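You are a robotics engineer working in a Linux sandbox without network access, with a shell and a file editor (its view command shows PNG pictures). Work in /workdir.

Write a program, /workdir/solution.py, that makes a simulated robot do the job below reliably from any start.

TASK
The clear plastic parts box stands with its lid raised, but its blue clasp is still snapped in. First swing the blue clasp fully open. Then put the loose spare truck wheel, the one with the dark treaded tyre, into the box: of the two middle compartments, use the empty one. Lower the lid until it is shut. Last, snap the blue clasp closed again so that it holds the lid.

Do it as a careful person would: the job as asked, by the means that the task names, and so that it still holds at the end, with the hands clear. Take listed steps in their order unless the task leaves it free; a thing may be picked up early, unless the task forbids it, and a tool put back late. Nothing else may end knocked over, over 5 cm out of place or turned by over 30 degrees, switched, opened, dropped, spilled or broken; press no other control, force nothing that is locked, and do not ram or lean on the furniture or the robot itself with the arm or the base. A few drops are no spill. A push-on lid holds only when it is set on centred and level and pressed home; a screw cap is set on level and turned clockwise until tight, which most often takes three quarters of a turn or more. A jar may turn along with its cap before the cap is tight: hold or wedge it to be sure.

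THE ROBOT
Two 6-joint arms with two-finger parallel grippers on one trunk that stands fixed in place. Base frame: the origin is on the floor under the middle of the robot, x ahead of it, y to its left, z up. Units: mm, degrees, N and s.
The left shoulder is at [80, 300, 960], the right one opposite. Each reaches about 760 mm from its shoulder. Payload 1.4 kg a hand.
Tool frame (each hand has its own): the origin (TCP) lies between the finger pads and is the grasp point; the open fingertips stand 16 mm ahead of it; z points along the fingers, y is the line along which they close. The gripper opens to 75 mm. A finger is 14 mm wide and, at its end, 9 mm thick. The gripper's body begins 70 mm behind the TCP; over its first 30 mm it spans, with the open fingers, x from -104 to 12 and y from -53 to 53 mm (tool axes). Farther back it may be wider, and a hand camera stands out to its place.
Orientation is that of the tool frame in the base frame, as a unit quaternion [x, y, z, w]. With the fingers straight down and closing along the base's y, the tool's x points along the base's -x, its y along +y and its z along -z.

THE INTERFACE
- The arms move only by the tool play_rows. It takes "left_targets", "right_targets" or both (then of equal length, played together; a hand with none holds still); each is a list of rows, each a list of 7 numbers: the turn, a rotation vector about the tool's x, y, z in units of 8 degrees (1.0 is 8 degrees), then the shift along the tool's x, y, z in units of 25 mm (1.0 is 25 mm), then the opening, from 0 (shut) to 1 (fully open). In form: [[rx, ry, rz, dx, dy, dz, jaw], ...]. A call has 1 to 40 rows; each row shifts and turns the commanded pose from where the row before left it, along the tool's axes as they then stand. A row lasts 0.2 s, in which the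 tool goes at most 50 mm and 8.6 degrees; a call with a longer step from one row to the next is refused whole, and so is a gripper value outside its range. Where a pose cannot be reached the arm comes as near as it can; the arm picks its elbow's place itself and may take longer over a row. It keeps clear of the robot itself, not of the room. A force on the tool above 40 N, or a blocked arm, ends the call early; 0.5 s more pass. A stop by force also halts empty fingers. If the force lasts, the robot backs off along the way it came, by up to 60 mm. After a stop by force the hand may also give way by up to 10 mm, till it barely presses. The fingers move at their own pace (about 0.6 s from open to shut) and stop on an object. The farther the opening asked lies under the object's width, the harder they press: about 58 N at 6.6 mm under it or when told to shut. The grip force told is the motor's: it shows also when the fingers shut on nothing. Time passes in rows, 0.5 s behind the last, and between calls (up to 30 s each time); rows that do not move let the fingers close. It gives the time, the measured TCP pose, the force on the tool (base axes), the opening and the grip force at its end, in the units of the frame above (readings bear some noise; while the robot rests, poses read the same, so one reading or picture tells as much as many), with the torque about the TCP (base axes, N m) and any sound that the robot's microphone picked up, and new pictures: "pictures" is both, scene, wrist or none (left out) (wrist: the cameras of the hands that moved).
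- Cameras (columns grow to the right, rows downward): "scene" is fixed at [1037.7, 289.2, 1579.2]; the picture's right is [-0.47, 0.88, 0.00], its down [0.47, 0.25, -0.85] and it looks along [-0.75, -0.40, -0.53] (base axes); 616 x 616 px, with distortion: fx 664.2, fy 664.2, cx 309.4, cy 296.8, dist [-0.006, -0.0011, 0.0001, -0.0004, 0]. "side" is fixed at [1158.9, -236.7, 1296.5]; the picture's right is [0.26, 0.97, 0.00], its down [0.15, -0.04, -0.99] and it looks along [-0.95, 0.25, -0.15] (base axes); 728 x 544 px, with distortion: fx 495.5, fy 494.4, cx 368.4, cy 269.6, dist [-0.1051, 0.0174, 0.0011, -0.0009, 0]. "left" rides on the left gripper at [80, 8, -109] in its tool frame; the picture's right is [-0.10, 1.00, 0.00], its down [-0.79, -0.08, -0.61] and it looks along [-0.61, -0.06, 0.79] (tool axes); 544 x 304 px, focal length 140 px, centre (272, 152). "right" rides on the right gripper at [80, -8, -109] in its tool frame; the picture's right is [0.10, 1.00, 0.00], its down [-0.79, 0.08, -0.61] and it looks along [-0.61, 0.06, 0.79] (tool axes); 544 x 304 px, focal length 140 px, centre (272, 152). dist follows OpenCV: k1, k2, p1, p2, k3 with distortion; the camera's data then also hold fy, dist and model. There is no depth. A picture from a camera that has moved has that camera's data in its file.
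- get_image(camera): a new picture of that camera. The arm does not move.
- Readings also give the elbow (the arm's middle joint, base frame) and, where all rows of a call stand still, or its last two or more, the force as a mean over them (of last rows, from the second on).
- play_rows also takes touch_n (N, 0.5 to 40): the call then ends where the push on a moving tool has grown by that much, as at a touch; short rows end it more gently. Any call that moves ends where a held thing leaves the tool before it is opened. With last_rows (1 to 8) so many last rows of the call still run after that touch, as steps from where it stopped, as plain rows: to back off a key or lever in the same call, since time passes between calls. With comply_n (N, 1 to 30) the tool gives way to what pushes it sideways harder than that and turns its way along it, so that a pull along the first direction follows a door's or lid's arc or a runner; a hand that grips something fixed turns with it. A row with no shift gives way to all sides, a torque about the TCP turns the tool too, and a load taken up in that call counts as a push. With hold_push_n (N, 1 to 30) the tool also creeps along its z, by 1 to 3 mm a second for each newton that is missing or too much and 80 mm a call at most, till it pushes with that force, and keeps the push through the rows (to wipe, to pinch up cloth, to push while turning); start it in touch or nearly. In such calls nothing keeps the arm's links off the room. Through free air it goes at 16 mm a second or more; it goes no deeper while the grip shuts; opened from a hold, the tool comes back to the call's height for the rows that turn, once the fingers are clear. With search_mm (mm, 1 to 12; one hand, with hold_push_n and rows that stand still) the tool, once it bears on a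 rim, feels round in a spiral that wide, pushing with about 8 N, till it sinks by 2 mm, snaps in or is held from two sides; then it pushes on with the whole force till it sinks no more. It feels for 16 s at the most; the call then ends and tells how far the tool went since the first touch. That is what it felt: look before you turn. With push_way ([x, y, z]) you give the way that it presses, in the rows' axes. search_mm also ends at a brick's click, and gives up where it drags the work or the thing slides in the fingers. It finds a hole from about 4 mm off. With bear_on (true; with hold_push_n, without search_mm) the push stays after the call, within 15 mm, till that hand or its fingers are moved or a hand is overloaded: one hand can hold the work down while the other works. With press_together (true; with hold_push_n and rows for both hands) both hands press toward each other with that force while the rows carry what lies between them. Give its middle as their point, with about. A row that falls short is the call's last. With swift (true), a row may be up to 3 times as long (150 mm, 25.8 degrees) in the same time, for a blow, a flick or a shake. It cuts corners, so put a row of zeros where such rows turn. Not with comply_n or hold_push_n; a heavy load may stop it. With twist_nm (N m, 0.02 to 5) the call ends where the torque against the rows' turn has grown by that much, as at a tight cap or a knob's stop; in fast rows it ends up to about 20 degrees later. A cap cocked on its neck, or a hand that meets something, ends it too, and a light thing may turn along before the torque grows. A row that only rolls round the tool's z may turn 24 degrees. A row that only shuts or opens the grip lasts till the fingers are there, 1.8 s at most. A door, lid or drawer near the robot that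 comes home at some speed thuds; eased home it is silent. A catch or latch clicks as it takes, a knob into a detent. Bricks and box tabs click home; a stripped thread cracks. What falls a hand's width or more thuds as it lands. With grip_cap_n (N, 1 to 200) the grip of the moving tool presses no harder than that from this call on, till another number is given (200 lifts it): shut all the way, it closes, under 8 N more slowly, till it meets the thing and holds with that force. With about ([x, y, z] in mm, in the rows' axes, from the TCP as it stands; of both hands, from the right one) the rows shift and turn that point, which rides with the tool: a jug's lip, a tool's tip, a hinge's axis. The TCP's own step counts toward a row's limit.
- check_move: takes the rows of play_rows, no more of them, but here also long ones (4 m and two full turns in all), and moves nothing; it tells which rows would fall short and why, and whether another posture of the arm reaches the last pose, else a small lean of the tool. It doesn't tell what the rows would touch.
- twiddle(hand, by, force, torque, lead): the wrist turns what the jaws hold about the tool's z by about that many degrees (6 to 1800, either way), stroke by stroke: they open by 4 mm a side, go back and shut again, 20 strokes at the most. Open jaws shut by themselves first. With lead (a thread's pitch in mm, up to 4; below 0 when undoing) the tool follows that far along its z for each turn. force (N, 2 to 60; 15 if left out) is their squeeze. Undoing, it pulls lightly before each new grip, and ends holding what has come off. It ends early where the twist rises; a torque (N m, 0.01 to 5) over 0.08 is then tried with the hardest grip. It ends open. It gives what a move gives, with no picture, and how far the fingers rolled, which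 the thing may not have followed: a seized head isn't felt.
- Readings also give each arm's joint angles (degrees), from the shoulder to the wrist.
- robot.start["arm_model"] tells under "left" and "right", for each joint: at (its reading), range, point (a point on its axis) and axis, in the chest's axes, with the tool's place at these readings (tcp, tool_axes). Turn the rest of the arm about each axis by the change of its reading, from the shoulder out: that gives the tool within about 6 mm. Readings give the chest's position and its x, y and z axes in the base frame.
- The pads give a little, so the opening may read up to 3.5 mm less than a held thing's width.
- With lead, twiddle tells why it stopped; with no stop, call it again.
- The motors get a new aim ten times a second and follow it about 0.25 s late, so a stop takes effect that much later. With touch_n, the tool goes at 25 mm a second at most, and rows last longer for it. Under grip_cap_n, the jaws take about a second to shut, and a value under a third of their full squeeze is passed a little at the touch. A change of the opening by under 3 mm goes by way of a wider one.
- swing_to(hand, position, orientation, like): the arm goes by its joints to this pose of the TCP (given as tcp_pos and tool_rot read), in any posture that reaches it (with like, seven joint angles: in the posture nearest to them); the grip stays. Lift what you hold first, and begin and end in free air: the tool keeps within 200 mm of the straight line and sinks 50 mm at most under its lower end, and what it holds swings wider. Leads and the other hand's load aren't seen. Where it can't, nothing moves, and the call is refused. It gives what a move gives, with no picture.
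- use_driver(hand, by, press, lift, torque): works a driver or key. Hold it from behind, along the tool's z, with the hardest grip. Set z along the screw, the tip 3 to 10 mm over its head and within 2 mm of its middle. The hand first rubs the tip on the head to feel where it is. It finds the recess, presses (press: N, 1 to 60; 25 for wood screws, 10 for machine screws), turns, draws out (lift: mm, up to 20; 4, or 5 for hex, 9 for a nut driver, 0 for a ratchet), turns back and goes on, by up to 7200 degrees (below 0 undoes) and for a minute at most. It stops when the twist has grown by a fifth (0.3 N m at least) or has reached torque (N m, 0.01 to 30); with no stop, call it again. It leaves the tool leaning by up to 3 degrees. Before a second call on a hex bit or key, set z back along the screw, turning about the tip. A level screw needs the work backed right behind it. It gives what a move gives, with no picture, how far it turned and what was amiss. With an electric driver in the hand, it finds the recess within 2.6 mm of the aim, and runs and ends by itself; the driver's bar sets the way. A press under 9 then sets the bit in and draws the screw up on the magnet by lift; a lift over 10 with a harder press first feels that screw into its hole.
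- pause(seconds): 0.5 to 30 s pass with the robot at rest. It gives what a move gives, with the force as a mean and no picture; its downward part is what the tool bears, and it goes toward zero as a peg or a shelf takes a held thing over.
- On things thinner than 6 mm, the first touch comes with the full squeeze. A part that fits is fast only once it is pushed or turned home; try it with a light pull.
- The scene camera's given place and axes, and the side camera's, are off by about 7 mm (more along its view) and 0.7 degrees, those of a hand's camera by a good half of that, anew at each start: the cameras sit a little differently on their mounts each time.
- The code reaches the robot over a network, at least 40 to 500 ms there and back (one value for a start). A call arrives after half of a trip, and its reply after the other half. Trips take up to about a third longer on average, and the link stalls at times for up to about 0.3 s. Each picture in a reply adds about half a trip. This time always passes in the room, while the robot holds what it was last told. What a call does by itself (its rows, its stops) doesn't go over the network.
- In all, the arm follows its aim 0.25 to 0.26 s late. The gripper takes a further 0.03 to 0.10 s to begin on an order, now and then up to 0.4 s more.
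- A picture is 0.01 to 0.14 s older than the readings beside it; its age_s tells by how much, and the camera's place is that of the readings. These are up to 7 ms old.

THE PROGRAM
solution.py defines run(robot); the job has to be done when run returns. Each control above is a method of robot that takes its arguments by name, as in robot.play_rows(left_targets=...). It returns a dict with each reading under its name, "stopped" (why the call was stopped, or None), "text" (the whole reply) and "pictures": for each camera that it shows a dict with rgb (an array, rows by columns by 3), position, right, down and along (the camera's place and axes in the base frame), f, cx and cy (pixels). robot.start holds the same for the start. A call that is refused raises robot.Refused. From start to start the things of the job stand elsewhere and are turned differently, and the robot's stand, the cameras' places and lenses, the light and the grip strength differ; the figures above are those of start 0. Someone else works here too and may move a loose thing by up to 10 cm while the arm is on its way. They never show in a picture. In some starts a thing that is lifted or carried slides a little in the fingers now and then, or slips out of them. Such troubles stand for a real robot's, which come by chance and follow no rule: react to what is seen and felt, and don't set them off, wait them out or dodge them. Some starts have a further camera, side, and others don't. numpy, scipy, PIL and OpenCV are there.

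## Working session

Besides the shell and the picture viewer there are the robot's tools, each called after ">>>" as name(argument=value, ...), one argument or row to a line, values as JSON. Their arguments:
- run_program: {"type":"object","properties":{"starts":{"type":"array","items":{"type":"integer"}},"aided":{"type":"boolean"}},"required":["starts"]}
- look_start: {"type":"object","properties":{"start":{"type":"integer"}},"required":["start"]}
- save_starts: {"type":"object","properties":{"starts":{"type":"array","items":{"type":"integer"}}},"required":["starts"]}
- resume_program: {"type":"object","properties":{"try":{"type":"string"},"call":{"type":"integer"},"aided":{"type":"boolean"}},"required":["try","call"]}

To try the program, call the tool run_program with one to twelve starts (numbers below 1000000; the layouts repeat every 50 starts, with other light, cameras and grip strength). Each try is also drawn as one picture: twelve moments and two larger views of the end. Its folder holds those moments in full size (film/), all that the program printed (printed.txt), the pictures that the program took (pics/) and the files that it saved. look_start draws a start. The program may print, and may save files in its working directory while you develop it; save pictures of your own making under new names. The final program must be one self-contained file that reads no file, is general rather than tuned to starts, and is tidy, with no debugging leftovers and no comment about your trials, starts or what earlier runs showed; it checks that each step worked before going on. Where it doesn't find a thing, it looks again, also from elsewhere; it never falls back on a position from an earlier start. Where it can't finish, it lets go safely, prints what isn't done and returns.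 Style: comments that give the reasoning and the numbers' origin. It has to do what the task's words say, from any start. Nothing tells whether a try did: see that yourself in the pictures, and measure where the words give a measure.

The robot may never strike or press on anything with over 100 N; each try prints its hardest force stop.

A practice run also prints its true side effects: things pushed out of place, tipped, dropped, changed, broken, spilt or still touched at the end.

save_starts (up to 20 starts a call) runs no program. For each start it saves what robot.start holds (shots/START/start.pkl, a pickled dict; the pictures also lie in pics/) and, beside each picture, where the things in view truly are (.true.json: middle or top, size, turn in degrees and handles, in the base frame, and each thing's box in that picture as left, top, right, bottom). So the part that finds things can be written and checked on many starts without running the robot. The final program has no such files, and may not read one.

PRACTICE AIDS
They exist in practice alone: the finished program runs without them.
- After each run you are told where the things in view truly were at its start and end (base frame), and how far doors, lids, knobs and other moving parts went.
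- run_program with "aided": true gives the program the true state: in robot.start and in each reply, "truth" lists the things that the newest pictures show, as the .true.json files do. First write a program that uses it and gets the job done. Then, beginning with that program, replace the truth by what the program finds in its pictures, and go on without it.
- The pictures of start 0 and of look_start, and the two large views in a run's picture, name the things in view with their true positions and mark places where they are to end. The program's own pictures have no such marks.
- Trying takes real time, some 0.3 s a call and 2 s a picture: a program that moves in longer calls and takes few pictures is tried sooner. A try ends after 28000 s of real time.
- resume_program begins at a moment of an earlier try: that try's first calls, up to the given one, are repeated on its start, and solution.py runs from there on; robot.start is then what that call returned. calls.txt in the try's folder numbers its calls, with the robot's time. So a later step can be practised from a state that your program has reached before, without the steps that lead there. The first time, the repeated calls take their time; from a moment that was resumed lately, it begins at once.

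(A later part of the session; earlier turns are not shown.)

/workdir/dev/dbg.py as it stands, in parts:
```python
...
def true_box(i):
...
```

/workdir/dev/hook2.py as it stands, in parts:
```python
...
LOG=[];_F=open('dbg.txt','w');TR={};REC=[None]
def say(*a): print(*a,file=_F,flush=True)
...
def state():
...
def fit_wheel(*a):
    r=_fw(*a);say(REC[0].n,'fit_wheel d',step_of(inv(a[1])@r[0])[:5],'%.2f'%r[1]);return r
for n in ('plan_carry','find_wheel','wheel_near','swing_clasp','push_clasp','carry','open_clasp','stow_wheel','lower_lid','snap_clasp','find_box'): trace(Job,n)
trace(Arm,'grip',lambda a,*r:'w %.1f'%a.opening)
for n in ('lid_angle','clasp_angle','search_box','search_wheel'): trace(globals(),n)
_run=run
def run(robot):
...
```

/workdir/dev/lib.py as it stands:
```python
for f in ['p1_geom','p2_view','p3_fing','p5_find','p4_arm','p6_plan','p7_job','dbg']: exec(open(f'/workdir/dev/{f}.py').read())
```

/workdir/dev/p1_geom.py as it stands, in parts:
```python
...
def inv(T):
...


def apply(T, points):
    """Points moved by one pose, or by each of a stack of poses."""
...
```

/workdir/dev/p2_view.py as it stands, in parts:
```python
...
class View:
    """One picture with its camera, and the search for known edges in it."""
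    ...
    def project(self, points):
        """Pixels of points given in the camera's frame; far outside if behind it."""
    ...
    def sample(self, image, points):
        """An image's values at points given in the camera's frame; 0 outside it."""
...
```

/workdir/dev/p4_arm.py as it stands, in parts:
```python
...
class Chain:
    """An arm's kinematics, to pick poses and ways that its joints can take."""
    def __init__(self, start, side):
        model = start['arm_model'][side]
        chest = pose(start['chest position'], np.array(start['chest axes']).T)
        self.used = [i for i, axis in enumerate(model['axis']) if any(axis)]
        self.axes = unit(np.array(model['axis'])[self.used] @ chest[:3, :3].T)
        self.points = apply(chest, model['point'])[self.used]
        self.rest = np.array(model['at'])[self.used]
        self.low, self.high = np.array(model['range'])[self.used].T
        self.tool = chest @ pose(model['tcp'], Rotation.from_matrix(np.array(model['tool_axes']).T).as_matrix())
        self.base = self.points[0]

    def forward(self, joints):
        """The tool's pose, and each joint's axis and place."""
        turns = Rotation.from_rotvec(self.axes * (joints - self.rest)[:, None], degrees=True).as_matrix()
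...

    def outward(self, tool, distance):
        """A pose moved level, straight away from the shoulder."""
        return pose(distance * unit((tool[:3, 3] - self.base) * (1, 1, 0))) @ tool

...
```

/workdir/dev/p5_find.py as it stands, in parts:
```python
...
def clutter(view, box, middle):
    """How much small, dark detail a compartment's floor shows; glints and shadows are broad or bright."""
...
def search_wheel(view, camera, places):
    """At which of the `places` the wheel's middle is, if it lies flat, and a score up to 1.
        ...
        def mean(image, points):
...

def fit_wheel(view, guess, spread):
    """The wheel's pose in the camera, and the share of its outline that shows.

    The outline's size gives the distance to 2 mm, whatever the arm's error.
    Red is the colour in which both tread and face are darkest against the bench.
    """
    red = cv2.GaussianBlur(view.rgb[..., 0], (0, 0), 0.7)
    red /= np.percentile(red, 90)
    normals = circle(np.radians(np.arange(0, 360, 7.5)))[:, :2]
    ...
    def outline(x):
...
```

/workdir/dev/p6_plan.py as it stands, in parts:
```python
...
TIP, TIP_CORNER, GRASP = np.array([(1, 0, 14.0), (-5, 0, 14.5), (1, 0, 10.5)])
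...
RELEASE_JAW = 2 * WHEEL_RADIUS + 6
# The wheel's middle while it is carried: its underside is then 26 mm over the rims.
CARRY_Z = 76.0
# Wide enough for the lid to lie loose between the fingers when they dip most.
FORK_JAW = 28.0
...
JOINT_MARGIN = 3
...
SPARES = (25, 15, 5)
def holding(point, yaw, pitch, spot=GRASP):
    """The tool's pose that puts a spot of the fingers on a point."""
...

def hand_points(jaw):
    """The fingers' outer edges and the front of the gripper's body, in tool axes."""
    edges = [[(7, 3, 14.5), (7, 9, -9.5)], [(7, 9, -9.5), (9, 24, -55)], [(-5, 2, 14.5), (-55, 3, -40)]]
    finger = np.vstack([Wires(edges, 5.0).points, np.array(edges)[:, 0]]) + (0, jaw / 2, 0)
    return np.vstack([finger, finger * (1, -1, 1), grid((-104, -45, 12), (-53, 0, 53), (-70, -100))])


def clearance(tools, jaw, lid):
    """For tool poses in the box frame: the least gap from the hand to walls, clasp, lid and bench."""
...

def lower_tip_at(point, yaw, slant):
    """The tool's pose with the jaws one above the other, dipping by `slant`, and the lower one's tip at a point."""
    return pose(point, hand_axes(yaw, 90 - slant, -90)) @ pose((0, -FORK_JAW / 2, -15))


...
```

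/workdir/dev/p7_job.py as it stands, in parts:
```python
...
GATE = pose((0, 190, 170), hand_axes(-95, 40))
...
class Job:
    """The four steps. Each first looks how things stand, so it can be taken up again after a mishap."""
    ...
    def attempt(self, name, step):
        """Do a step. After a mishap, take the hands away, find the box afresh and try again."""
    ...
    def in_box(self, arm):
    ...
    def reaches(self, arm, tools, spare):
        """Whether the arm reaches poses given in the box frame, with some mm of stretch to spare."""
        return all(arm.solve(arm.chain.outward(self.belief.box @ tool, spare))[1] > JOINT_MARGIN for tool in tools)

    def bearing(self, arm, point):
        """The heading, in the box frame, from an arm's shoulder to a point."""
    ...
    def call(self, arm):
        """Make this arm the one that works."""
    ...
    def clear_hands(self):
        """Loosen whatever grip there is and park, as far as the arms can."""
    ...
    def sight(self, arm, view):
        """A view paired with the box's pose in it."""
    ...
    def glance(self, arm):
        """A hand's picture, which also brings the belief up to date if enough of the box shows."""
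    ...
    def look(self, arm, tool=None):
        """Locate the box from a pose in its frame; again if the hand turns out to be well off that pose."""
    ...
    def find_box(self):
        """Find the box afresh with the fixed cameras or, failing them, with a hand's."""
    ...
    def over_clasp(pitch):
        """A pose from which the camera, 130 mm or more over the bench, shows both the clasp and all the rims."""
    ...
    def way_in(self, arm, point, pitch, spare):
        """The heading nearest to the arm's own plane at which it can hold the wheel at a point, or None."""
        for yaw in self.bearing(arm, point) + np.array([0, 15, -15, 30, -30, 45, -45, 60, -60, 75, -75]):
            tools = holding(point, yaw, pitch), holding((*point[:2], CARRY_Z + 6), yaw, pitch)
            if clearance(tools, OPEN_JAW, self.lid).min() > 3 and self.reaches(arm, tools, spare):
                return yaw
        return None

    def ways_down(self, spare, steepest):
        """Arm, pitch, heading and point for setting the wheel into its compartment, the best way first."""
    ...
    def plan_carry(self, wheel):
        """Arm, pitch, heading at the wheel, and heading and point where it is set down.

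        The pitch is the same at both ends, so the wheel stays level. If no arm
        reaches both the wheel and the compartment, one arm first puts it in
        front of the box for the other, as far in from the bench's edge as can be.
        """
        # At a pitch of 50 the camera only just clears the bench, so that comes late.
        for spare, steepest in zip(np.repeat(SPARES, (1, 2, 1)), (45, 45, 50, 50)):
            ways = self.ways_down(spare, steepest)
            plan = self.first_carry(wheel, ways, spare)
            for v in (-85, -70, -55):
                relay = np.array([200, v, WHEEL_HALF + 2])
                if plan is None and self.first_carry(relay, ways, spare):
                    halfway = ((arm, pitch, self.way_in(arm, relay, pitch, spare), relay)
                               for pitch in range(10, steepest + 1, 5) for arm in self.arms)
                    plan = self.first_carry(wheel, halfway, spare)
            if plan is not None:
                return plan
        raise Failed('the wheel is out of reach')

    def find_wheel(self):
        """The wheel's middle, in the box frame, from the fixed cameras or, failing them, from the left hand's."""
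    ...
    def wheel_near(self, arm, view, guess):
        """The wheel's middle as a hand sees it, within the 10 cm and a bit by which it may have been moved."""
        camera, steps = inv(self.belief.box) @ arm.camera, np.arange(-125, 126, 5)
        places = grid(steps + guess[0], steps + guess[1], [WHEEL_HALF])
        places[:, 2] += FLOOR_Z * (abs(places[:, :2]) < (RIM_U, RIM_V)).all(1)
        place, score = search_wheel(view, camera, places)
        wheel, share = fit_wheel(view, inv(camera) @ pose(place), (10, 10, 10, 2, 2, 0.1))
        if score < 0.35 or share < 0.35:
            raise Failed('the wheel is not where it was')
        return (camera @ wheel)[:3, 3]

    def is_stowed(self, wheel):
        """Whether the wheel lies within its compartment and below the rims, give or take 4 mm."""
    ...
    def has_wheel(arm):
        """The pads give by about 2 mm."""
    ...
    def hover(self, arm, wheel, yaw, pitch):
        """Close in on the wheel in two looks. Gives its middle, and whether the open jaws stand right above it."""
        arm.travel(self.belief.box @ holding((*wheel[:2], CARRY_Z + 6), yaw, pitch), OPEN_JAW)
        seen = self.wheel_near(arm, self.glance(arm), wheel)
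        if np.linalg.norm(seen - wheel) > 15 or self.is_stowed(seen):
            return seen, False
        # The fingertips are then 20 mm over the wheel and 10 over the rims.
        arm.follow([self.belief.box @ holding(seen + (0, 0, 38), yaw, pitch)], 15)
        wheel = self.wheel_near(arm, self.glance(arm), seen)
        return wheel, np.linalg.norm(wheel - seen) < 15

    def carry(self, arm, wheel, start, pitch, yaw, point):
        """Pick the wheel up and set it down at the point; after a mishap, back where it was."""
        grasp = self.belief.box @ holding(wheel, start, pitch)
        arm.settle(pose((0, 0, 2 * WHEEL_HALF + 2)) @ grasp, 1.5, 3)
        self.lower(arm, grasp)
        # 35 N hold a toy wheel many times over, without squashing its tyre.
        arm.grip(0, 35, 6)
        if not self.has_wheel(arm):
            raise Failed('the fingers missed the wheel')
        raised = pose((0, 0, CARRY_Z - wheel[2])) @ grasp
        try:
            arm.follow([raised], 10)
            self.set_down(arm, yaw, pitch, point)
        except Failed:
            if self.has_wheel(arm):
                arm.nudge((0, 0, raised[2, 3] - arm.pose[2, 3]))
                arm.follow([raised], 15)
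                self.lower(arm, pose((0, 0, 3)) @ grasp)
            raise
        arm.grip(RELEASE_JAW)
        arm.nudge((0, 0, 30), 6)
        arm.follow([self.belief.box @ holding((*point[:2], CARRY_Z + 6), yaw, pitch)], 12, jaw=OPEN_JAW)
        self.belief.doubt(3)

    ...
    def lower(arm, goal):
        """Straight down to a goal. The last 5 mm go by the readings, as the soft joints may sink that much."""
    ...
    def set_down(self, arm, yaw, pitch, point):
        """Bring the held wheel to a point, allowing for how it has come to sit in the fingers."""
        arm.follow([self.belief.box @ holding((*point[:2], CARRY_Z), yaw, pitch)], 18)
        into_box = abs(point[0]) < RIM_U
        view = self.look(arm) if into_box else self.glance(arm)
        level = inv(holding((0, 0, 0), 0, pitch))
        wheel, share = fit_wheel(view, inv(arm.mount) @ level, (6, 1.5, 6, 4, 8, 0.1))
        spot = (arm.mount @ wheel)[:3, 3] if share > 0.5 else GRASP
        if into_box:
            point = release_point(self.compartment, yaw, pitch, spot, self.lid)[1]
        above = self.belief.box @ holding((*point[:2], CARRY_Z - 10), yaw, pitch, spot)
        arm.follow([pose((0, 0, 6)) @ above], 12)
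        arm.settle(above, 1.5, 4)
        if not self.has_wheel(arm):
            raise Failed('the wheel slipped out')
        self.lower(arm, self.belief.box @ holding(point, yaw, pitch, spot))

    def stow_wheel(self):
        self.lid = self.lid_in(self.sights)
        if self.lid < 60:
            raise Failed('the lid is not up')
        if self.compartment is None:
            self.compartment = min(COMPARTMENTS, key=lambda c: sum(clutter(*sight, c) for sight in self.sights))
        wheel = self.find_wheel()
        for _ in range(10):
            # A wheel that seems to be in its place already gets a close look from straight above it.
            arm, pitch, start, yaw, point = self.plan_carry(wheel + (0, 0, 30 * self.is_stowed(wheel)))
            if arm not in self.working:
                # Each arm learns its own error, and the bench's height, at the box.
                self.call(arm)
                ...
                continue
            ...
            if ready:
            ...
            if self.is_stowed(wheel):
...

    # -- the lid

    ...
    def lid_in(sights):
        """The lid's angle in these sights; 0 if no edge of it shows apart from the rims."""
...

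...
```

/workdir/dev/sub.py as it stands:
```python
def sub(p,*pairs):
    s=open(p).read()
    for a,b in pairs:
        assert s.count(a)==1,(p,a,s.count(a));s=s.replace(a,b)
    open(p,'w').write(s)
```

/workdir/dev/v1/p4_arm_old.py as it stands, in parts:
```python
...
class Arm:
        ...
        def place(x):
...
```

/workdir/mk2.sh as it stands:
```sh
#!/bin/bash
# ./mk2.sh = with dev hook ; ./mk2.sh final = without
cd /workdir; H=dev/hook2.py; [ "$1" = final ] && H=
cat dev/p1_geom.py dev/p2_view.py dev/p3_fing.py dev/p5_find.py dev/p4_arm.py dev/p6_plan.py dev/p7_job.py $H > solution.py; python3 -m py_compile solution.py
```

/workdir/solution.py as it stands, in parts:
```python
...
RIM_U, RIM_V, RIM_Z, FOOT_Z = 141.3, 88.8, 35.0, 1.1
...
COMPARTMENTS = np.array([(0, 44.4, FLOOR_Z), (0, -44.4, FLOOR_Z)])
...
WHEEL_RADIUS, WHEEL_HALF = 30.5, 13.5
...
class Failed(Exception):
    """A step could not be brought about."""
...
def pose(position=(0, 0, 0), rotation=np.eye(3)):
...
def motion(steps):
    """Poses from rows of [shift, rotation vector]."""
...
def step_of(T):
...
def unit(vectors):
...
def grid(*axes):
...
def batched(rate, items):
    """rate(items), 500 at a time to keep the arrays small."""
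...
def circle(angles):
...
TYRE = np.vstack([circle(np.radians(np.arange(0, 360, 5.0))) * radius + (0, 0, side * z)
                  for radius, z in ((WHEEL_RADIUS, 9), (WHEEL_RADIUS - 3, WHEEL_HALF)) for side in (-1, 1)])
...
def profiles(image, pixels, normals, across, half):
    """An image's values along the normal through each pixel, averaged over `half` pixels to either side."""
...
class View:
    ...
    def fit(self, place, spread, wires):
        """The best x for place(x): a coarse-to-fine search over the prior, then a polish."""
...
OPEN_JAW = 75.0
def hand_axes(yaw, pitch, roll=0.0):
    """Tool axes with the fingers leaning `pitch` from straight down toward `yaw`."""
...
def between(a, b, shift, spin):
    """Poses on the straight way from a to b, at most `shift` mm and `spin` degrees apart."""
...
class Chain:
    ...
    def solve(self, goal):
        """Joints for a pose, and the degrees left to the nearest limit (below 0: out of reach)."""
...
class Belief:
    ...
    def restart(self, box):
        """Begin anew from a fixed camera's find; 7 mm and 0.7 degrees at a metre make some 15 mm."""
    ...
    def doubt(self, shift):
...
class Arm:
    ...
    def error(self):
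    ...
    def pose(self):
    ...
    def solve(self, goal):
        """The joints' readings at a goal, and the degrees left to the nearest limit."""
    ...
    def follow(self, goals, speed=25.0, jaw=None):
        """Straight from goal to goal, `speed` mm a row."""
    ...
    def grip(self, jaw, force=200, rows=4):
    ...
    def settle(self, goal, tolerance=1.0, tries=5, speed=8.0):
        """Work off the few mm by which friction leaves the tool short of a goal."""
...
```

View /workdir/tmp/a.png

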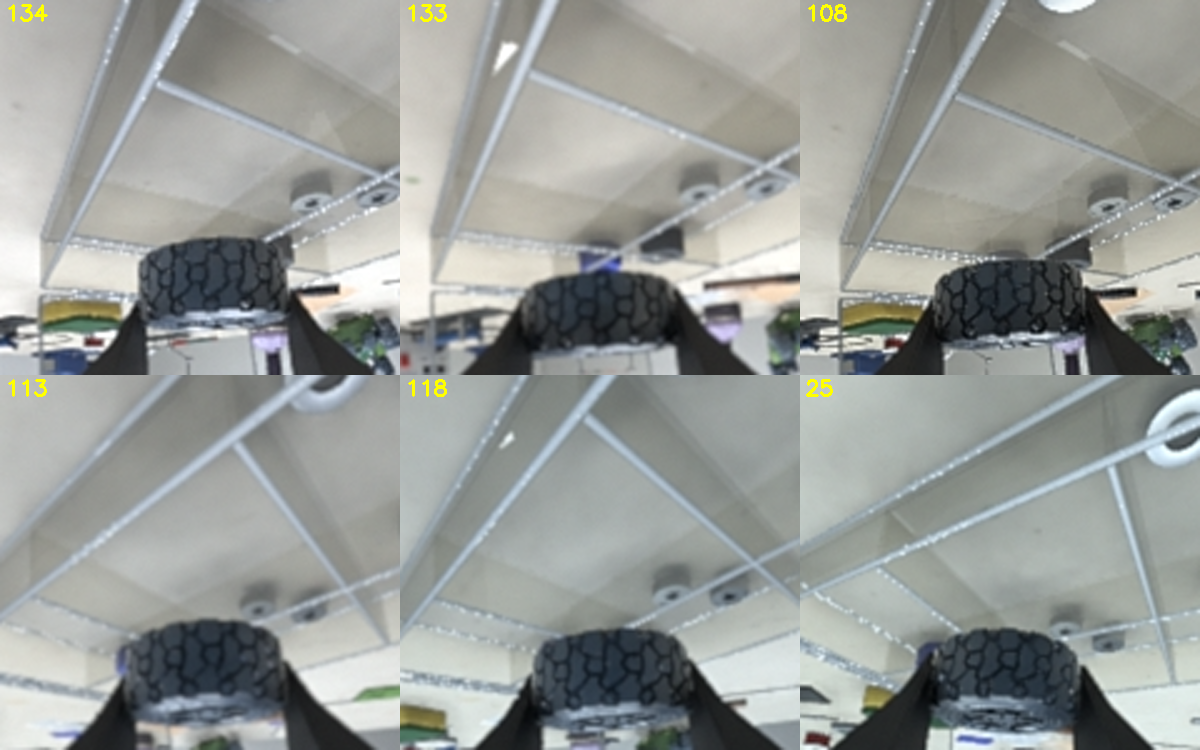

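```bash
cd /workdir && for s in 2047 3049 10043 9031; do echo == $s; grep -v '^  File\|^    \|Traceback' runs/018_start$s/dbg.txt | sed -n '/INJECT/,$p' | grep "search_wheel\|wheel_near\|fit_wheel\|call" | head -9 | cut -c1-120; done; python3 - <<'E'
import pickle,glob
exec(open('/workdir/dev/lib.py').read())
ims=[]
for s in (2047,3049,10043,9031):
    L=pickle.load(open(f'runs/018_start{s}/log.pkl','rb'))
    r=[r for r in L if r.get('args',{}).get('camera')=='scene'][2]
    w=[x for x in r['truth'] if x['name']=='spare truck wheel'][0];print(w)
    v=View(r['pictures']['scene']);c=v.project(apply(inv(v.pose),w['centre'])).astype(int)
    ims.append(cv2.resize(r['pictures']['scene']['rgb'][c[1]-50:c[1]+50,c[0]-50:c[0]+50],None,fx=3,fy=3,interpolation=cv2.INTER_CUBIC))
cv2.imwrite('tmp/a.png',np.hstack(ims)[...,::-1])
E
```

```text
== 2047
53 search_wheel (. . .) -> ([ 93.8 -38.3  13.5] 0.804) 
53 search_wheel (. . .) -> ([112.4 -41.6  13.5] 0.708) 
57 search_wheel (. . .) -> ([ 93.8 -39.3  13.5] 0.804) 
57 search_wheel (. . .) -> ([112.4 -41.6  13.5] 0.71) 
61 search_wheel (. . .) -> ([ 93.8 -38.3  13.5] 0.805) 
61 search_wheel (. . .) -> ([112.4 -41.6  13.5] 0.706) 
== 3049
73 search_wheel (. . .) -> ([ 2.8 12.9 13.5] 0.882) 
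73 search_wheel (. . .) -> ([20.5 46.9 13.5] 0.382) 
77 search_wheel (. . .) -> ([ 2.8 12.9 13.5] 0.883) 
77 search_wheel (. . .) -> ([20.5 46.8 13.5] 0.381) 
81 search_wheel (. . .) -> ([ 2.8 13.8 13.5] 0.896) 
81 search_wheel (. . .) -> ([20.5 46.8 13.5] 0.382) 
== 10043
67 search_wheel (. . .) -> ([ 84.8 -47.6  13.5] 0.72) 
67 search_wheel (. . .) -> ([ 87.2 -35.2  13.5] 0.742) 
71 search_wheel (. . .) -> ([ 84.7 -47.7  13.5] 0.722) 
71 search_wheel (. . .) -> ([ 87.1 -35.3  13.5] 0.742) 
75 search_wheel (. . .) -> ([ 84.8 -47.5  13.5] 0.72) 
75 search_wheel (. . .) -> ([ 87.2 -35.   13.5] 0.742) 
== 9031
69 search_wheel (. . .) -> ([178.8 -21.1  13.5] 0.74) 
69 search_wheel (. . .) -> ([172.6 -28.1  13.5] 0.535) 
73 search_wheel (. . .) -> ([181.8 -20.1  13.5] 0.942) 
73 fit_wheel d [-0.9 -0.2  1.5 -0.8  1.9] 0.71
73 wheel_near (L . [178.8 -21.1  13.5]) -> [181.  -20.3  15. ] 
75 search_wheel (. . .) -> ([182.  -20.3  13.5] 0.873) 
75 fit_wheel d [-0.8 -0.2  1.4 -0.4  1. ] 0.85
75 wheel_near (L . [181.  -20.3  15. ]) -> [181.1 -20.5  14.9] 
85 fit_wheel d [-0.   0.3 -4.7  0.7  2.8] 0.77
{'name': 'spare truck wheel', 'centre': [547.0, 104.0, 886.0], 'size': [61.0, 61.0, 27.0], 'yaw': 17.0, 'tilt': 0, 'foot_top_z': [872.0, 899.0]}
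{'name': 'spare truck wheel', 'centre': [563.0, -54.0, 894.0], 'size': [61.0, 61.0, 27.0], 'yaw': 88.0, 'tilt': 40, 'foot_top_z': [856.0, 932.0]}
{'name': 'spare truck wheel', 'centre': [536.0, 1.0, 885.0], 'size': [61.0, 61.0, 27.0], 'yaw': 29.0, 'tilt': 12, 'foot_top_z': [863.0, 907.0]}
{'name': 'spare truck wheel', 'centre': [455.0, 192.0, 874.0], 'size': [61.0, 61.0, 27.0], 'yaw': 85.0, 'tilt': 0, 'foot_top_z': [860.0, 887.0]}
```

View /workdir/tmp/a.png

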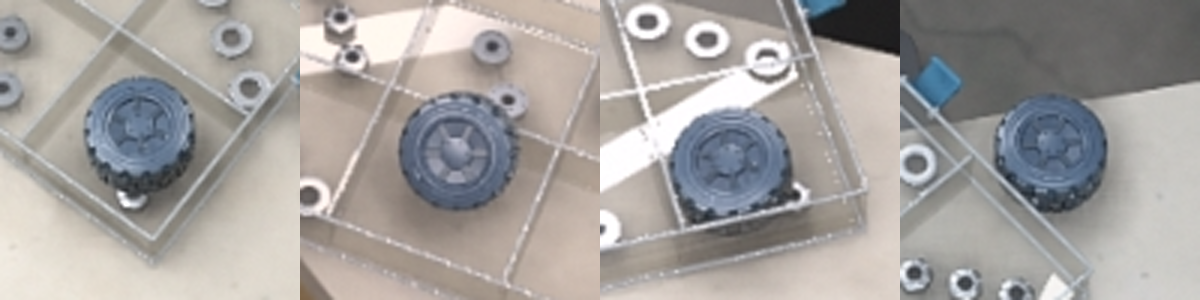

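```bash
cd /workdir && mkdir -p dev/v2 && cp dev/p*.py dev/v2/ && python3 - <<'E'
exec(open('dev/sub.py').read())
s=open('dev/p5_find.py').read()
i=s.index('def fit_wheel')
s=s[:i]+'''def fit_wheel(sights, guess, spread):
    """The wheel's pose, and the share of its outline that shows, from pairs of a view and the guess's frame in it.

    The outline's size gives the distance to 2 mm, whatever the arm's error.
    Red is the colour in which both tread and face are darkest against the bench.
    """
    reds = [cv2.GaussianBlur(view.rgb[..., 0], (0, 0), 0.7) for view, _ in sights]
    reds = [red / np.percentile(red, 90) for red in reds]
    normals = circle(np.radians(np.arange(0, 360, 7.5)))[:, :2]
    x, spread = np.zeros(6), np.array(spread, float)

    def outlines(x):
        hulls = [view.project(apply(frame @ guess @ motion(x), TYRE)) for view, frame in sights]
        return np.array([pixels[np.argmax(pixels @ normals.T, 0)] for pixels in hulls])

    def misses(x):
        return ((outlines(x) - edge) * normals).sum(-1)[found]

    for reach in (7, 4, 2.5, 2):
        across = np.arange(-reach - 2, reach + 2.1, 0.25)
        profile = np.array([profiles(red, outline, normals, across, 2) for red, outline in zip(reds, outlines(x))])
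        # An edge rises within 2 px, from dark to bright. The black fingers hide the outline.
        inside, outside = profile[..., :-16], profile[..., 16:]
        rise = (profile[..., 12:-4] - profile[..., 4:-12]) * (inside < 0.7 * outside) * (outside > 0.35)
        best = rise.argmax(-1)
        found = (rise.max(-1) > 0.08) & (best > 0) & (best < rise.shape[-1] - 1)
        edge = outlines(x) + normals * across[8:-8][best, None]
        x = least_squares(lambda x: np.r_[misses(x) / 0.7, x / spread], x, loss='soft_l1', x_scale=spread).x
    return guess @ motion(x), (abs(misses(x)) < 1).sum() / found.size


def fit_fallen_wheel(sights, place):
    """The pose of a wheel near a place in the box frame, where it may lie on other things or lean any way.

    One outline leaves open whether it leans toward the camera or away; several do not.
    """
    steps = np.arange(-60, 61, 4)
    places = grid(place[0] + steps, place[1] + steps, [25])
    # Its middle is where the cameras' rays to it come closest.
    weights, pull = 0.01 * np.eye(3), 0.01 * np.array([*place[:2], 25])
    for view, box in sights:
        seen, score = search_wheel(view, inv(box), places)
        ray = unit(seen - inv(box)[:3, 3])
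        across = score ** 2 * (np.eye(3) - np.outer(ray, ray))
        weights, pull = weights + across, pull + across @ seen
    middle = np.linalg.solve(weights, pull)
    tilts = [np.zeros(3), *35 * circle(np.radians(np.arange(0, 360, 45)))]
    fits = [fit_wheel(sights, motion([*middle, *tilt]), (10, 10, 10, 20, 20, 0.1)) for tilt in tilts]
    return max(fits, key=lambda fit: fit[1])


'''
open('dev/p5_find.py','w').write(s)
sub('dev/p6_plan.py',
('''def lower_tip_at(''','''def hand_turns(bearing):
    """All kinds of tool axes that point down or away from an arm's shoulder, and how far each is from the plainest."""
    angles = grid(np.arange(-45, 46, 15), np.arange(0, 46, 5), np.arange(-90, 91, 10))
    axes = [pose(rotation=hand_axes(bearing + swerve, pitch, roll)) for swerve, pitch, roll in angles]
    return np.array(axes), abs(angles) @ (0.01, 0.03, 0.01)


def fallen_grasps(wheel, bearing, lid):
    """Costs and poses of the grasps across a diameter of a fallen wheel that touch nothing else."""
    turns, costs = hand_turns(bearing)
    # The jaws close within 9 degrees of the wheel's plane.
    square = abs(turns[:, :3, 1] @ wheel[:3, 2]) < 0.15
    grasps = []
    # Between walls the fingers may get only at the upper half of the tread.
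    for height in (0, 3, 6, 9):
        tools = pose(apply(wheel, (0, 0, height))) @ turns[square] @ pose(-GRASP)
        gaps = clearance(tools, FALLEN_JAW, lid)
        grasps += zip((costs[square] + 0.4 * height - np.minimum(gaps, 5))[gaps > 0], tools[gaps > 0])
    return grasps


def lower_tip_at('''),
('''# The wheel's middle while''','''# Room for 4 mm of error a side, yet narrow enough for a compartment's diagonal.
FALLEN_JAW = 2 * WHEEL_RADIUS + 8
# Free bench in front of the box, as far in from the edge as both arms reach: the wheel's middle, 2 mm up.
RELAYS = np.array([(200, v, WHEEL_HALF + 2) for v in (-85, -70, -55)])
# The wheel's middle while'''))
sub('dev/p7_job.py',
('''            for v in (-85, -70, -55):
                relay = np.array([200, v, WHEEL_HALF + 2])
''','''            for relay in RELAYS:
'''),
('''        reaches both the wheel and the compartment, one arm first puts it in
        front of the box for the other, as far in from the bench's edge as can be.
''','''        reaches both the wheel and the compartment, one arm first puts it in
        front of the box for the other. None if there is no way.
'''),
('''        raise Failed('the wheel is out of reach')

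    def find_wheel''','''        return None

    def find_wheel'''),
('''        wheel, share = fit_wheel(view, inv(camera) @ pose(place), (10, 10, 10, 2, 2, 0.1))
''','''        wheel, share = fit_wheel([self.sight(arm, view)], pose(place), (10, 10, 10, 2, 2, 0.1))
'''),
("return (camera @ wheel)[:3, 3]","return wheel[:3, 3]"),
('''        wheel, share = fit_wheel(view, inv(arm.mount) @ level, (6, 1.5, 6, 4, 8, 0.1))
        spot = (arm.mount @ wheel)[:3, 3] if share > 0.5 else GRASP''','''        wheel, share = fit_wheel([(view, inv(arm.mount))], level, (6, 1.5, 6, 4, 8, 0.1))
        spot = wheel[:3, 3] if share > 0.5 else GRASP'''),
("if np.linalg.norm(seen - wheel) > 15 or self.is_stowed(seen):","if np.linalg.norm(seen - wheel) > 15:"),
('''        self.lower(arm, grasp)
        # 35 N hold a toy wheel many times over, without squashing its tyre.
        arm.grip(0, 35, 6)
        if not self.has_wheel(arm):
            raise Failed('the fingers missed the wheel')
''','''        self.take_wheel(arm, grasp)
'''),
('''    def carry(self''','''    def take_wheel(self, arm, grasp):
        self.lower(arm, grasp)
        # 35 N hold a toy wheel many times over, without squashing its tyre.
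        arm.grip(0, 35, 6)
        if not self.has_wheel(arm):
            raise Failed('the fingers missed the wheel')

    def carry(self'''),
)
s=open('dev/p7_job.py').read()
i=s.index("    def stow_wheel");j=s.index("    # -- the lid")
s=s[:i]+'''    def bring(self, arm):
        """Call an arm to the box, where it learns its own error and the bench's height."""
        if arm not in self.working:
            self.call(arm)
            self.look(arm, GATE if arm is self.right else self.over_clasp(35))

    def first_in_reach(self, options):
        """Of (cost, arm, pose) in the box frame, the cheapest that the arm can come down to: arm and pose."""
        for spare in SPARES:
            for _, arm, tool in sorted(options, key=lambda option: option[0]):
                if self.reaches(arm, (tool, at_height(tool, FALLEN_Z)), spare):
                    return arm, tool
        raise Failed('the wheel is out of reach')

    def inspect(self, place):
        """The pose of a wheel that has fallen in, on or against the box, by all cameras together."""
        self.find_box()
        arm, tool = self.first_in_reach([(pitch, arm, holding((*place[:2], FALLEN_Z), self.bearing(arm, place), pitch))
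                                         for arm in self.arms for pitch in range(15, 51, 5)])
        self.bring(arm)
        wheel, share = fit_fallen_wheel([*self.sights, self.sight(arm, self.look(arm, tool))], place)
        if share < 0.4:
            raise Failed('the wheel is not to be made out')
        return wheel

    def retrieve(self, wheel):
        """Lift a fallen wheel out and lay it on the bench, as level as the hand can turn it."""
        arm, grasp = self.first_in_reach([(cost, arm, tool) for arm in self.arms for cost, tool
                                          in fallen_grasps(wheel, self.bearing(arm, wheel[:3, 3]), self.lid)])
        laid = self.first_in_reach([(cost, arm, tool) for cost, tool
                                    in layings(inv(grasp) @ wheel, self.bearing(arm, RELAYS[0]), self.lid)])[1]
        self.bring(arm)
        self.look(arm, at_height(grasp, FALLEN_Z))
        above = pose((0, 0, 25)) @ self.belief.box @ grasp
        arm.follow([above], 10, jaw=FALLEN_JAW)
        arm.settle(above, 1.2, 4)
        self.take_wheel(arm, self.belief.box @ grasp)
        arm.follow([self.belief.box @ at_height(tool, FALLEN_Z) for tool in (grasp, laid)], 12)
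        self.glance(arm)
        self.lower(arm, self.belief.box @ laid)
        arm.grip(OPEN_JAW)
        arm.follow([self.belief.box @ at_height(laid, FALLEN_Z)], 12)
        self.belief.doubt(3)

    def stow_wheel(self):
        self.lid = self.lid_in(self.sights)
        if self.lid < 60:
            raise Failed('the lid is not up')
        if self.compartment is None:
            self.compartment = min(COMPARTMENTS, key=lambda c: sum(clutter(*sight, c) for sight in self.sights))
        wheel = self.find_wheel()
        for _ in range(10):
            # A wheel whose middle is nearer to the box than its radius cannot lie flat on the bench.
            fallen = (abs(wheel[:2]) < np.add((RIM_U, RIM_V), WHEEL_RADIUS - 3)).all()
            plan = None if fallen else self.plan_carry(wheel)
            if plan is None:
                lying = self.inspect(wheel)
                if self.is_stowed(lying[:3, 3]):
                    return
                self.retrieve(lying)
                wheel = RELAYS[0]
                continue
            arm, pitch, start, yaw, point = plan
            if arm not in self.working:
                # What the arm learns at the box may change the plan.
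                self.bring(arm)
                continue
            wheel, ready = self.hover(arm, wheel, start, pitch)
            if ready:
                self.carry(arm, wheel, start, pitch, yaw, point)
                wheel = self.wheel_near(arm, self.glance(arm), point)
                if self.is_stowed(wheel):
                    return
        raise Failed('the wheel does not get into its compartment')

'''+s[j:]
open('dev/p7_job.py','w').write(s)
sub('dev/p6_plan.py',
('''def lower_tip_at(''','''def layings(held, bearing, lid):
    """Costs and tool poses for laying down a wheel whose pose in the tool is `held`; let go, it tips flat."""
    turns, costs = hand_turns(bearing)
    tools = turns @ pose(-held[:3, 3])
    tilts = np.arccos(abs(turns[:, 2, :3] @ held[:3, 2]).clip(0, 1))
    tools[:, :3, 3] += RELAYS[0]
    tools[:, 2, 3] += WHEEL_RADIUS * np.sin(tilts) + WHEEL_HALF * (np.cos(tilts) - 1)
    clear = batched(lambda some: clearance(some, OPEN_JAW, lid), tools) > 4
    return zip((costs + 5 * tilts)[clear], tools[clear])


def lower_tip_at('''),
('''def hand_points(jaw)''','''def at_height(tool, z):
    """The pose moved up or down till the spot between the pads is at z."""
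    return pose((0, 0, z - apply(tool, GRASP)[2])) @ tool


def hand_points(jaw)'''),
('''# Wide enough for the lid''','''# The same for a wheel that may be tilted, and the height at which the fingers pass over one on the rims.
FALLEN_Z = 95.0
# Wide enough for the lid'''))
sub('dev/hook2.py',("for n in ('plan_carry',","for n in ('inspect','retrieve','plan_carry',"),
 ("say(REC[0].n,'fit_wheel d',step_of(inv(a[1])@r[0])[:5],'%.2f'%r[1]);return r","len(a[0])>1 or say(REC[0].n,'fit_wheel d',step_of(inv(a[1])@r[0])[:5],'%.2f'%r[1]);return r"),
 ("_run=run","""_ff=fit_fallen_wheel
def fit_fallen_wheel(sights,place):
    r=_ff(sights,place);t=TR.get('spare truck wheel',{})
    LOG[-1]['fallen']=([(v.rgb.astype(np.uint8),v.f,v.centre,v.dist,b) for v,b in sights],place,dict(TR))
    say(REC[0].n,'FALLEN',r[0][:3,3],'axis',(r[0][:3,2]*100).round(),'tilt %.0f share %.2f'%(np.degrees(np.arccos(r[0][2,2])),r[1]),'true tilt',t.get('tilt'),state());return r
_fir=Job.first_in_reach
def fir(j,o):
    a,T=_fir(j,o);say('   pick',a.side,len(o),'z',(T[:3,2]*100).round(),'y',(T[:3,1]*100).round(),'at',apply(T,GRASP),'gap %.1f'%clearance([T],FALLEN_JAW,j.lid)[0]);return a,T
Job.first_in_reach=fir
_run=run"""))
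E
cat > dev/hook4.py <<'E'

# ---- repeated staged drops (dev only); wheel step alone
import os
_S=int(os.getcwd().split('start')[-1]);_R=np.random.default_rng(_S);DROPS=[3]
_sd=Job.set_down
def sd(j,arm,yaw,pitch,point):
    if abs(point[0])<RIM_U and DROPS[0]:
        DROPS[0]-=1
        way=between(j.in_box(arm),holding((*point[:2],CARRY_Z),yaw,pitch),3,2)
        way=[T for T in way if (abs(apply(T,GRASP)[:2])<(RIM_U+5,RIM_V+5)).all()]
        T=way[_R.integers(len(way))];arm.follow([j.belief.box@T],18);say('INJECT at',apply(T,GRASP))
        arm.grip(66);arm.grip(0,35,6);raise Failed('staged drop')
    return _sd(j,arm,yaw,pitch,point)
Job.set_down=sd
def _run(robot):
    job=Job(robot)
    for k in range(2):
        if job.attempt('stow',job.stow_wheel): print('STOWED');break
    job.clear_hands()
E
./mk2.sh; cat dev/hook4.py >> solution.py; python3 - <<'E'
import time
exec(open('/workdir/dev/lib.py').read())
st=pickle.load(open('shots/47/start.pkl','rb'))
class R: start=st
for lay,w in ((47,motion([96,-42,26,0,0,0])),(49,motion([-1,24,34,-40,0,0])),(43,motion([79,-57,25,12,0,0])),(46,motion([105,-55,17,0,0,0])),(40,motion([0,-50,24,0,0,0])),(49,motion([0,-44,25,0,0,0]))):
    j=Job(R);j.belief.restart(true_box(lay));j.lid=85;t=time.time()
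    try:
        o=[(c,a,T) for a in j.arms for c,T in fallen_grasps(w,j.bearing(a,w[:3,3]),85)]
        a,T=j.first_in_reach(o);print(lay,len(o),a.side,T[:3,2].round(2),T[:3,1].round(2),apply(T,GRASP).round(),clearance([T],69,85),time.time()-t)
        o=[(c,a,X) for c,X in layings(inv(T)@w,j.bearing(a,RELAYS[0]),85)]
        X=j.first_in_reach(o)[1];print('   laid',len(o),X[:3,2].round(2),(X@inv(T)@w)[:3,2:].T.round(2).tolist(),time.time()-t)
    except Failed as e: print(lay,e,len(o),time.time()-t)
E
```

```text
47 3986 left [-0.3 -0.4 -0.9] [ 0.8 -0.6  0. ] [ 96. -42.  29.] [5.1] 4.661498546600342
   laid 1323 [-0.3 -0.4 -0.9] [[0.0, -0.0, 1.0], [200.0, -85.0, 15.5]] 4.789680004119873
49 2301 right [-0.1 -0.6 -0.8] [ 1.  -0.1  0. ] [-1. 24. 34.] [6.5] 1.1836748123168945
49 the wheel is out of reach 1164 41.21183729171753
43 1393 right [ 0.  -0.6 -0.8] [1. 0. 0.] [ 79. -57.  25.] [3.7] 0.6687808036804199
   laid 1165 [-0.  -0.7 -0.7] [[-0.0, -0.03, 1.0], [200.0, -85.0, 16.56]] 0.7966911792755127
46 950 right [-0.1 -0.4 -0.9] [ 1.  -0.2  0. ] [105. -55.  17.] [0.1] 1.979611873626709
   laid 1130 [ 0.  -0.4 -0.9] [[0.07, 0.01, 1.0], [200.0, -85.0, 17.71]] 2.180445909500122
40 2971 right [-0.2 -0.6 -0.8] [ 0.9 -0.4  0.1] [  0. -50.  27.] [4.8] 5.592965602874756
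   laid 1209 [ 0.  -0.6 -0.8] [[0.0, -0.0, 1.0], [200.0, -85.0, 15.5]] 5.731008529663086
49 4163 right [-0.1 -0.7 -0.7] [ 1.   0.  -0.1] [  0. -44.  34.] [3.7] 138.55548572540283
   laid 1224 [-0.  -0.7 -0.7] [[-0.67, 0.62, 0.41], [200.0, -85.0, 35.35]] 165.00414943695068
```

```bash
cd /workdir && python3 - <<'E'
import time
exec(open('/workdir/dev/lib.py').read())
np.set_printoptions(precision=2,suppress=True,linewidth=200)
st=pickle.load(open('shots/47/start.pkl','rb'))
c=Chain(st,'left');print(c.points,c.axes,c.rest,c.low,c.high,c.tool,sep='\n')
print(apply(inv(c.tool),c.points))
for g in (c.tool,pose((600,0,0))@c.tool):
    t=time.time();print(c.solve(g),time.time()-t)
# table edge relative to the box
for i in (47,24,49,31):
    st=pickle.load(open(f'shots/{i}/start.pkl','rb'));v=View(st['pictures']['scene']);B=true_box(i)
    xs=np.arange(300,600,2.);P=np.c_[xs,0*xs+B[1,3]+240,0*xs+860]
    g=v.sample(v.rgb.mean(2),apply(inv(v.pose),P));print(i,B[0,3],xs[np.argmax(g>0.8*np.percentile(g,80))])
E
```

```text
[[  59.9  300.1  919.1]
 [  79.9  300.2  960. ]
 [ 198.4  300.7 1195.9]
 [ 440.6  301.8 1125.7]
 [ 480.4  302.  1051.9]
 [ 441.   301.7 1016.4]]
[[ 0.  0. -1.]
 [-0.  1.  0.]
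 [-0.  1.  0.]
 [-0.  1.  0.]
 [ 1.  0.  0.]
 [-0.  0.  1.]]
[-0.26 26.66 93.25 59.9  89.75 -0.31]
[-148.  -88.    2.  -88.    2. -118.]
[173. 118. 175.  88. 178. 118.]
[[ -1.    0.    0.  397.4]
 [  0.    1.   -0.  301.1]
 [ -0.   -0.   -1.  885.3]
 [  0.    0.    0.    1. ]]
[[ 337.39   -1.49  -34.87]
 [ 317.26   -1.54  -75.71]
 [ 198.     -1.94 -311.23]
 [ -43.97   -0.29 -240.26]
 [ -83.53    0.27 -166.34]
 [ -44.02    0.08 -130.96]]
(array([-0.26, 26.66, 93.25, 59.9 , 89.75, -0.31]), np.float64(28.1)) 0.0006761550903320312
(array([-0.11, 75.58, 18.25, 79.9 , 89.75, -0.17]), np.float64(-442.90148368070334)) 0.01226806640625
47 562.0 444.0
24 480.0 404.0
49 580.0 450.0
31 530.0 462.0
```

```bash
cd /workdir && python3 - <<'E'
exec(open('dev/sub.py').read())
sub('dev/p4_arm.py',
('''        self.base = self.points[0]
''','''        self.base = self.points[0]
        self.wrist = apply(inv(self.tool), self.points[3])
        self.span = np.linalg.norm(np.diff(self.points[1:4], axis=0), axis=1).sum()
'''),
('''    def outward(self''','''    def too_far(self, tool):
        """A quick test, good to 20 mm: whether the wrist would lie beyond the upper arm's and forearm's span."""
        return np.linalg.norm(apply(tool, self.wrist) - self.points[1]) > self.span + 20

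    def outward(self'''))
sub('dev/p7_job.py',
('''        return all(arm.solve(arm.chain.outward(self.belief.box @ tool, spare))[1] > JOINT_MARGIN for tool in tools)''',
'''        goals = (arm.chain.outward(self.belief.box @ tool, spare) for tool in tools)
        return all(not arm.chain.too_far(goal) and arm.solve(goal)[1] > JOINT_MARGIN for goal in goals)'''),
('''        laid = self.first_in_reach([(cost, arm, tool) for cost, tool
                                    in layings(inv(grasp) @ wheel, self.bearing(arm, RELAYS[0]), self.lid)])[1]''',
'''        laid = self.first_in_reach([(cost, arm, tool) for relay in RELAYS for cost, tool
                                    in layings(inv(grasp) @ wheel, relay, self.bearing(arm, relay), self.lid)])[1]'''),
('''        self.belief.doubt(3)

    def stow_wheel''','''        self.belief.doubt(3)
        return apply(laid, GRASP)

    def stow_wheel'''),
('''                self.retrieve(lying)
                wheel = RELAYS[0]
''','''                wheel = self.retrieve(lying)
'''))
sub('dev/p6_plan.py',("def layings(held, bearing, lid):","def layings(held, point, bearing, lid):"),("tools[:, :3, 3] += RELAYS[0]","tools[:, :3, 3] += point"))
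E
cat > tmp/res.py <<'E'
import time
exec(open('/workdir/dev/lib.py').read())
st=pickle.load(open('shots/47/start.pkl','rb'))
class R: start=st
for lay,w in ((47,motion([96,-42,26,0,0,0])),(49,motion([-1,24,34,-40,0,0])),(49,motion([20,44,34,0,-40,0])),(46,motion([105,-55,17,0,0,0])),(40,motion([0,-50,24,0,0,0])),(49,motion([0,-44,25,0,0,0])),(42,motion([0,-44,25,0,0,0])),(42,motion([47,0,49,0,0,0]))):
    j=Job(R);j.belief.restart(true_box(lay));j.lid=85;t=time.time()
    try:
        o=[(c,a,T) for a in j.arms for c,T in fallen_grasps(w,j.bearing(a,w[:3,3]),85)]
        a,T=j.first_in_reach(o);print(lay,len(o),a.side,T[:3,2].round(2),T[:3,1].round(2),apply(T,GRASP).round(),clearance([T],69,85),time.time()-t)
        o=[(c,a,X) for r in RELAYS for c,X in layings(inv(T)@w,r,j.bearing(a,r),85)]
        X=j.first_in_reach(o)[1];print('   laid',len(o),X[:3,2].round(2),(X@inv(T)@w)[:3,2:].T.round(2).tolist(),time.time()-t)
    except Failed as e: print(lay,e,len(o),time.time()-t)
E
python3 tmp/res.py
```

```text
47 3986 left [-0.3 -0.4 -0.9] [ 0.8 -0.6  0. ] [ 96. -42.  29.] [5.1] 0.6268677711486816
   laid 3976 [-0.3 -0.4 -0.9] [[0.0, -0.0, 1.0], [200.0, -85.0, 15.5]] 1.0111515522003174
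49 2301 right [-0.1 -0.6 -0.8] [ 1.  -0.1  0. ] [-1. 24. 34.] [6.5] 0.41205263137817383
   laid 3481 [ 0.3 -0.6 -0.7] [[-0.42, 0.56, 0.71], [200.0, -55.0, 33.05]] 2.214855194091797
49 1182 left [-0.6 -0.1 -0.8] [ 0.1 -1.   0. ] [20. 44. 34.] [2.7] 0.3417937755584717
   laid 3922 [-0.5 -0.5 -0.7] [[-0.46, -0.34, 0.82], [200.0, -85.0, 30.57]] 0.7564749717712402
46 950 right [-0.1 -0.4 -0.9] [ 1.  -0.2  0. ] [105. -55.  17.] [0.1] 0.8109028339385986
   laid 3388 [ 0.  -0.4 -0.9] [[-0.0, 0.0, 1.0], [200.0, -70.0, 15.5]] 1.2530300617218018
40 2971 right [-0.2 -0.6 -0.8] [ 0.9 -0.4  0.1] [  0. -50.  27.] [4.8] 0.7851624488830566
   laid 3628 [ 0.  -0.6 -0.8] [[0.0, -0.0, 1.0], [200.0, -85.0, 15.5]] 1.1853113174438477
49 4163 right [-0.1 -0.7 -0.7] [ 1.   0.  -0.1] [  0. -44.  34.] [3.7] 4.22790002822876
   laid 3670 [ 0.3 -0.6 -0.7] [[0.42, 0.51, 0.75], [200.0, -55.0, 32.3]] 5.355462074279785
42 4170 left [-0.4 -0.6 -0.7] [ 0.8 -0.6  0. ] [  0. -44.  31.] [4.3] 0.674072265625
   laid 3958 [-0.4 -0.6 -0.7] [[0.0, 0.0, 1.0], [200.0, -85.0, 15.5]] 1.1693742275238037
42 4368 left [-0.4 -0.3 -0.9] [ 0.6 -0.8  0. ] [47.  0. 49.] [18.9] 0.6336076259613037
   laid 3657 [-0.3 -0.4 -0.9] [[-0.0, -0.0, 1.0], [200.0, -85.0, 15.5]] 1.1172800064086914
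```

```bash
cd /workdir && python3 - <<'E'
exec(open('dev/sub.py').read())
sub('dev/p6_plan.py',("""    clear = batched(lambda some: clearance(some, OPEN_JAW, lid), tools) > 4
    return zip((costs + 5 * tilts)[clear], tools[clear])""","""    # A wheel 61 by 27 tips back onto its face from up to 66 degrees.
    good = (tilts < np.radians(55)) & (batched(lambda some: clearance(some, OPEN_JAW, lid), tools) > 4)
    return zip((costs + 5 * tilts)[good], tools[good])"""))
E
./mk2.sh; cat dev/hook4.py >> solution.py
```

```text
(no output)
```

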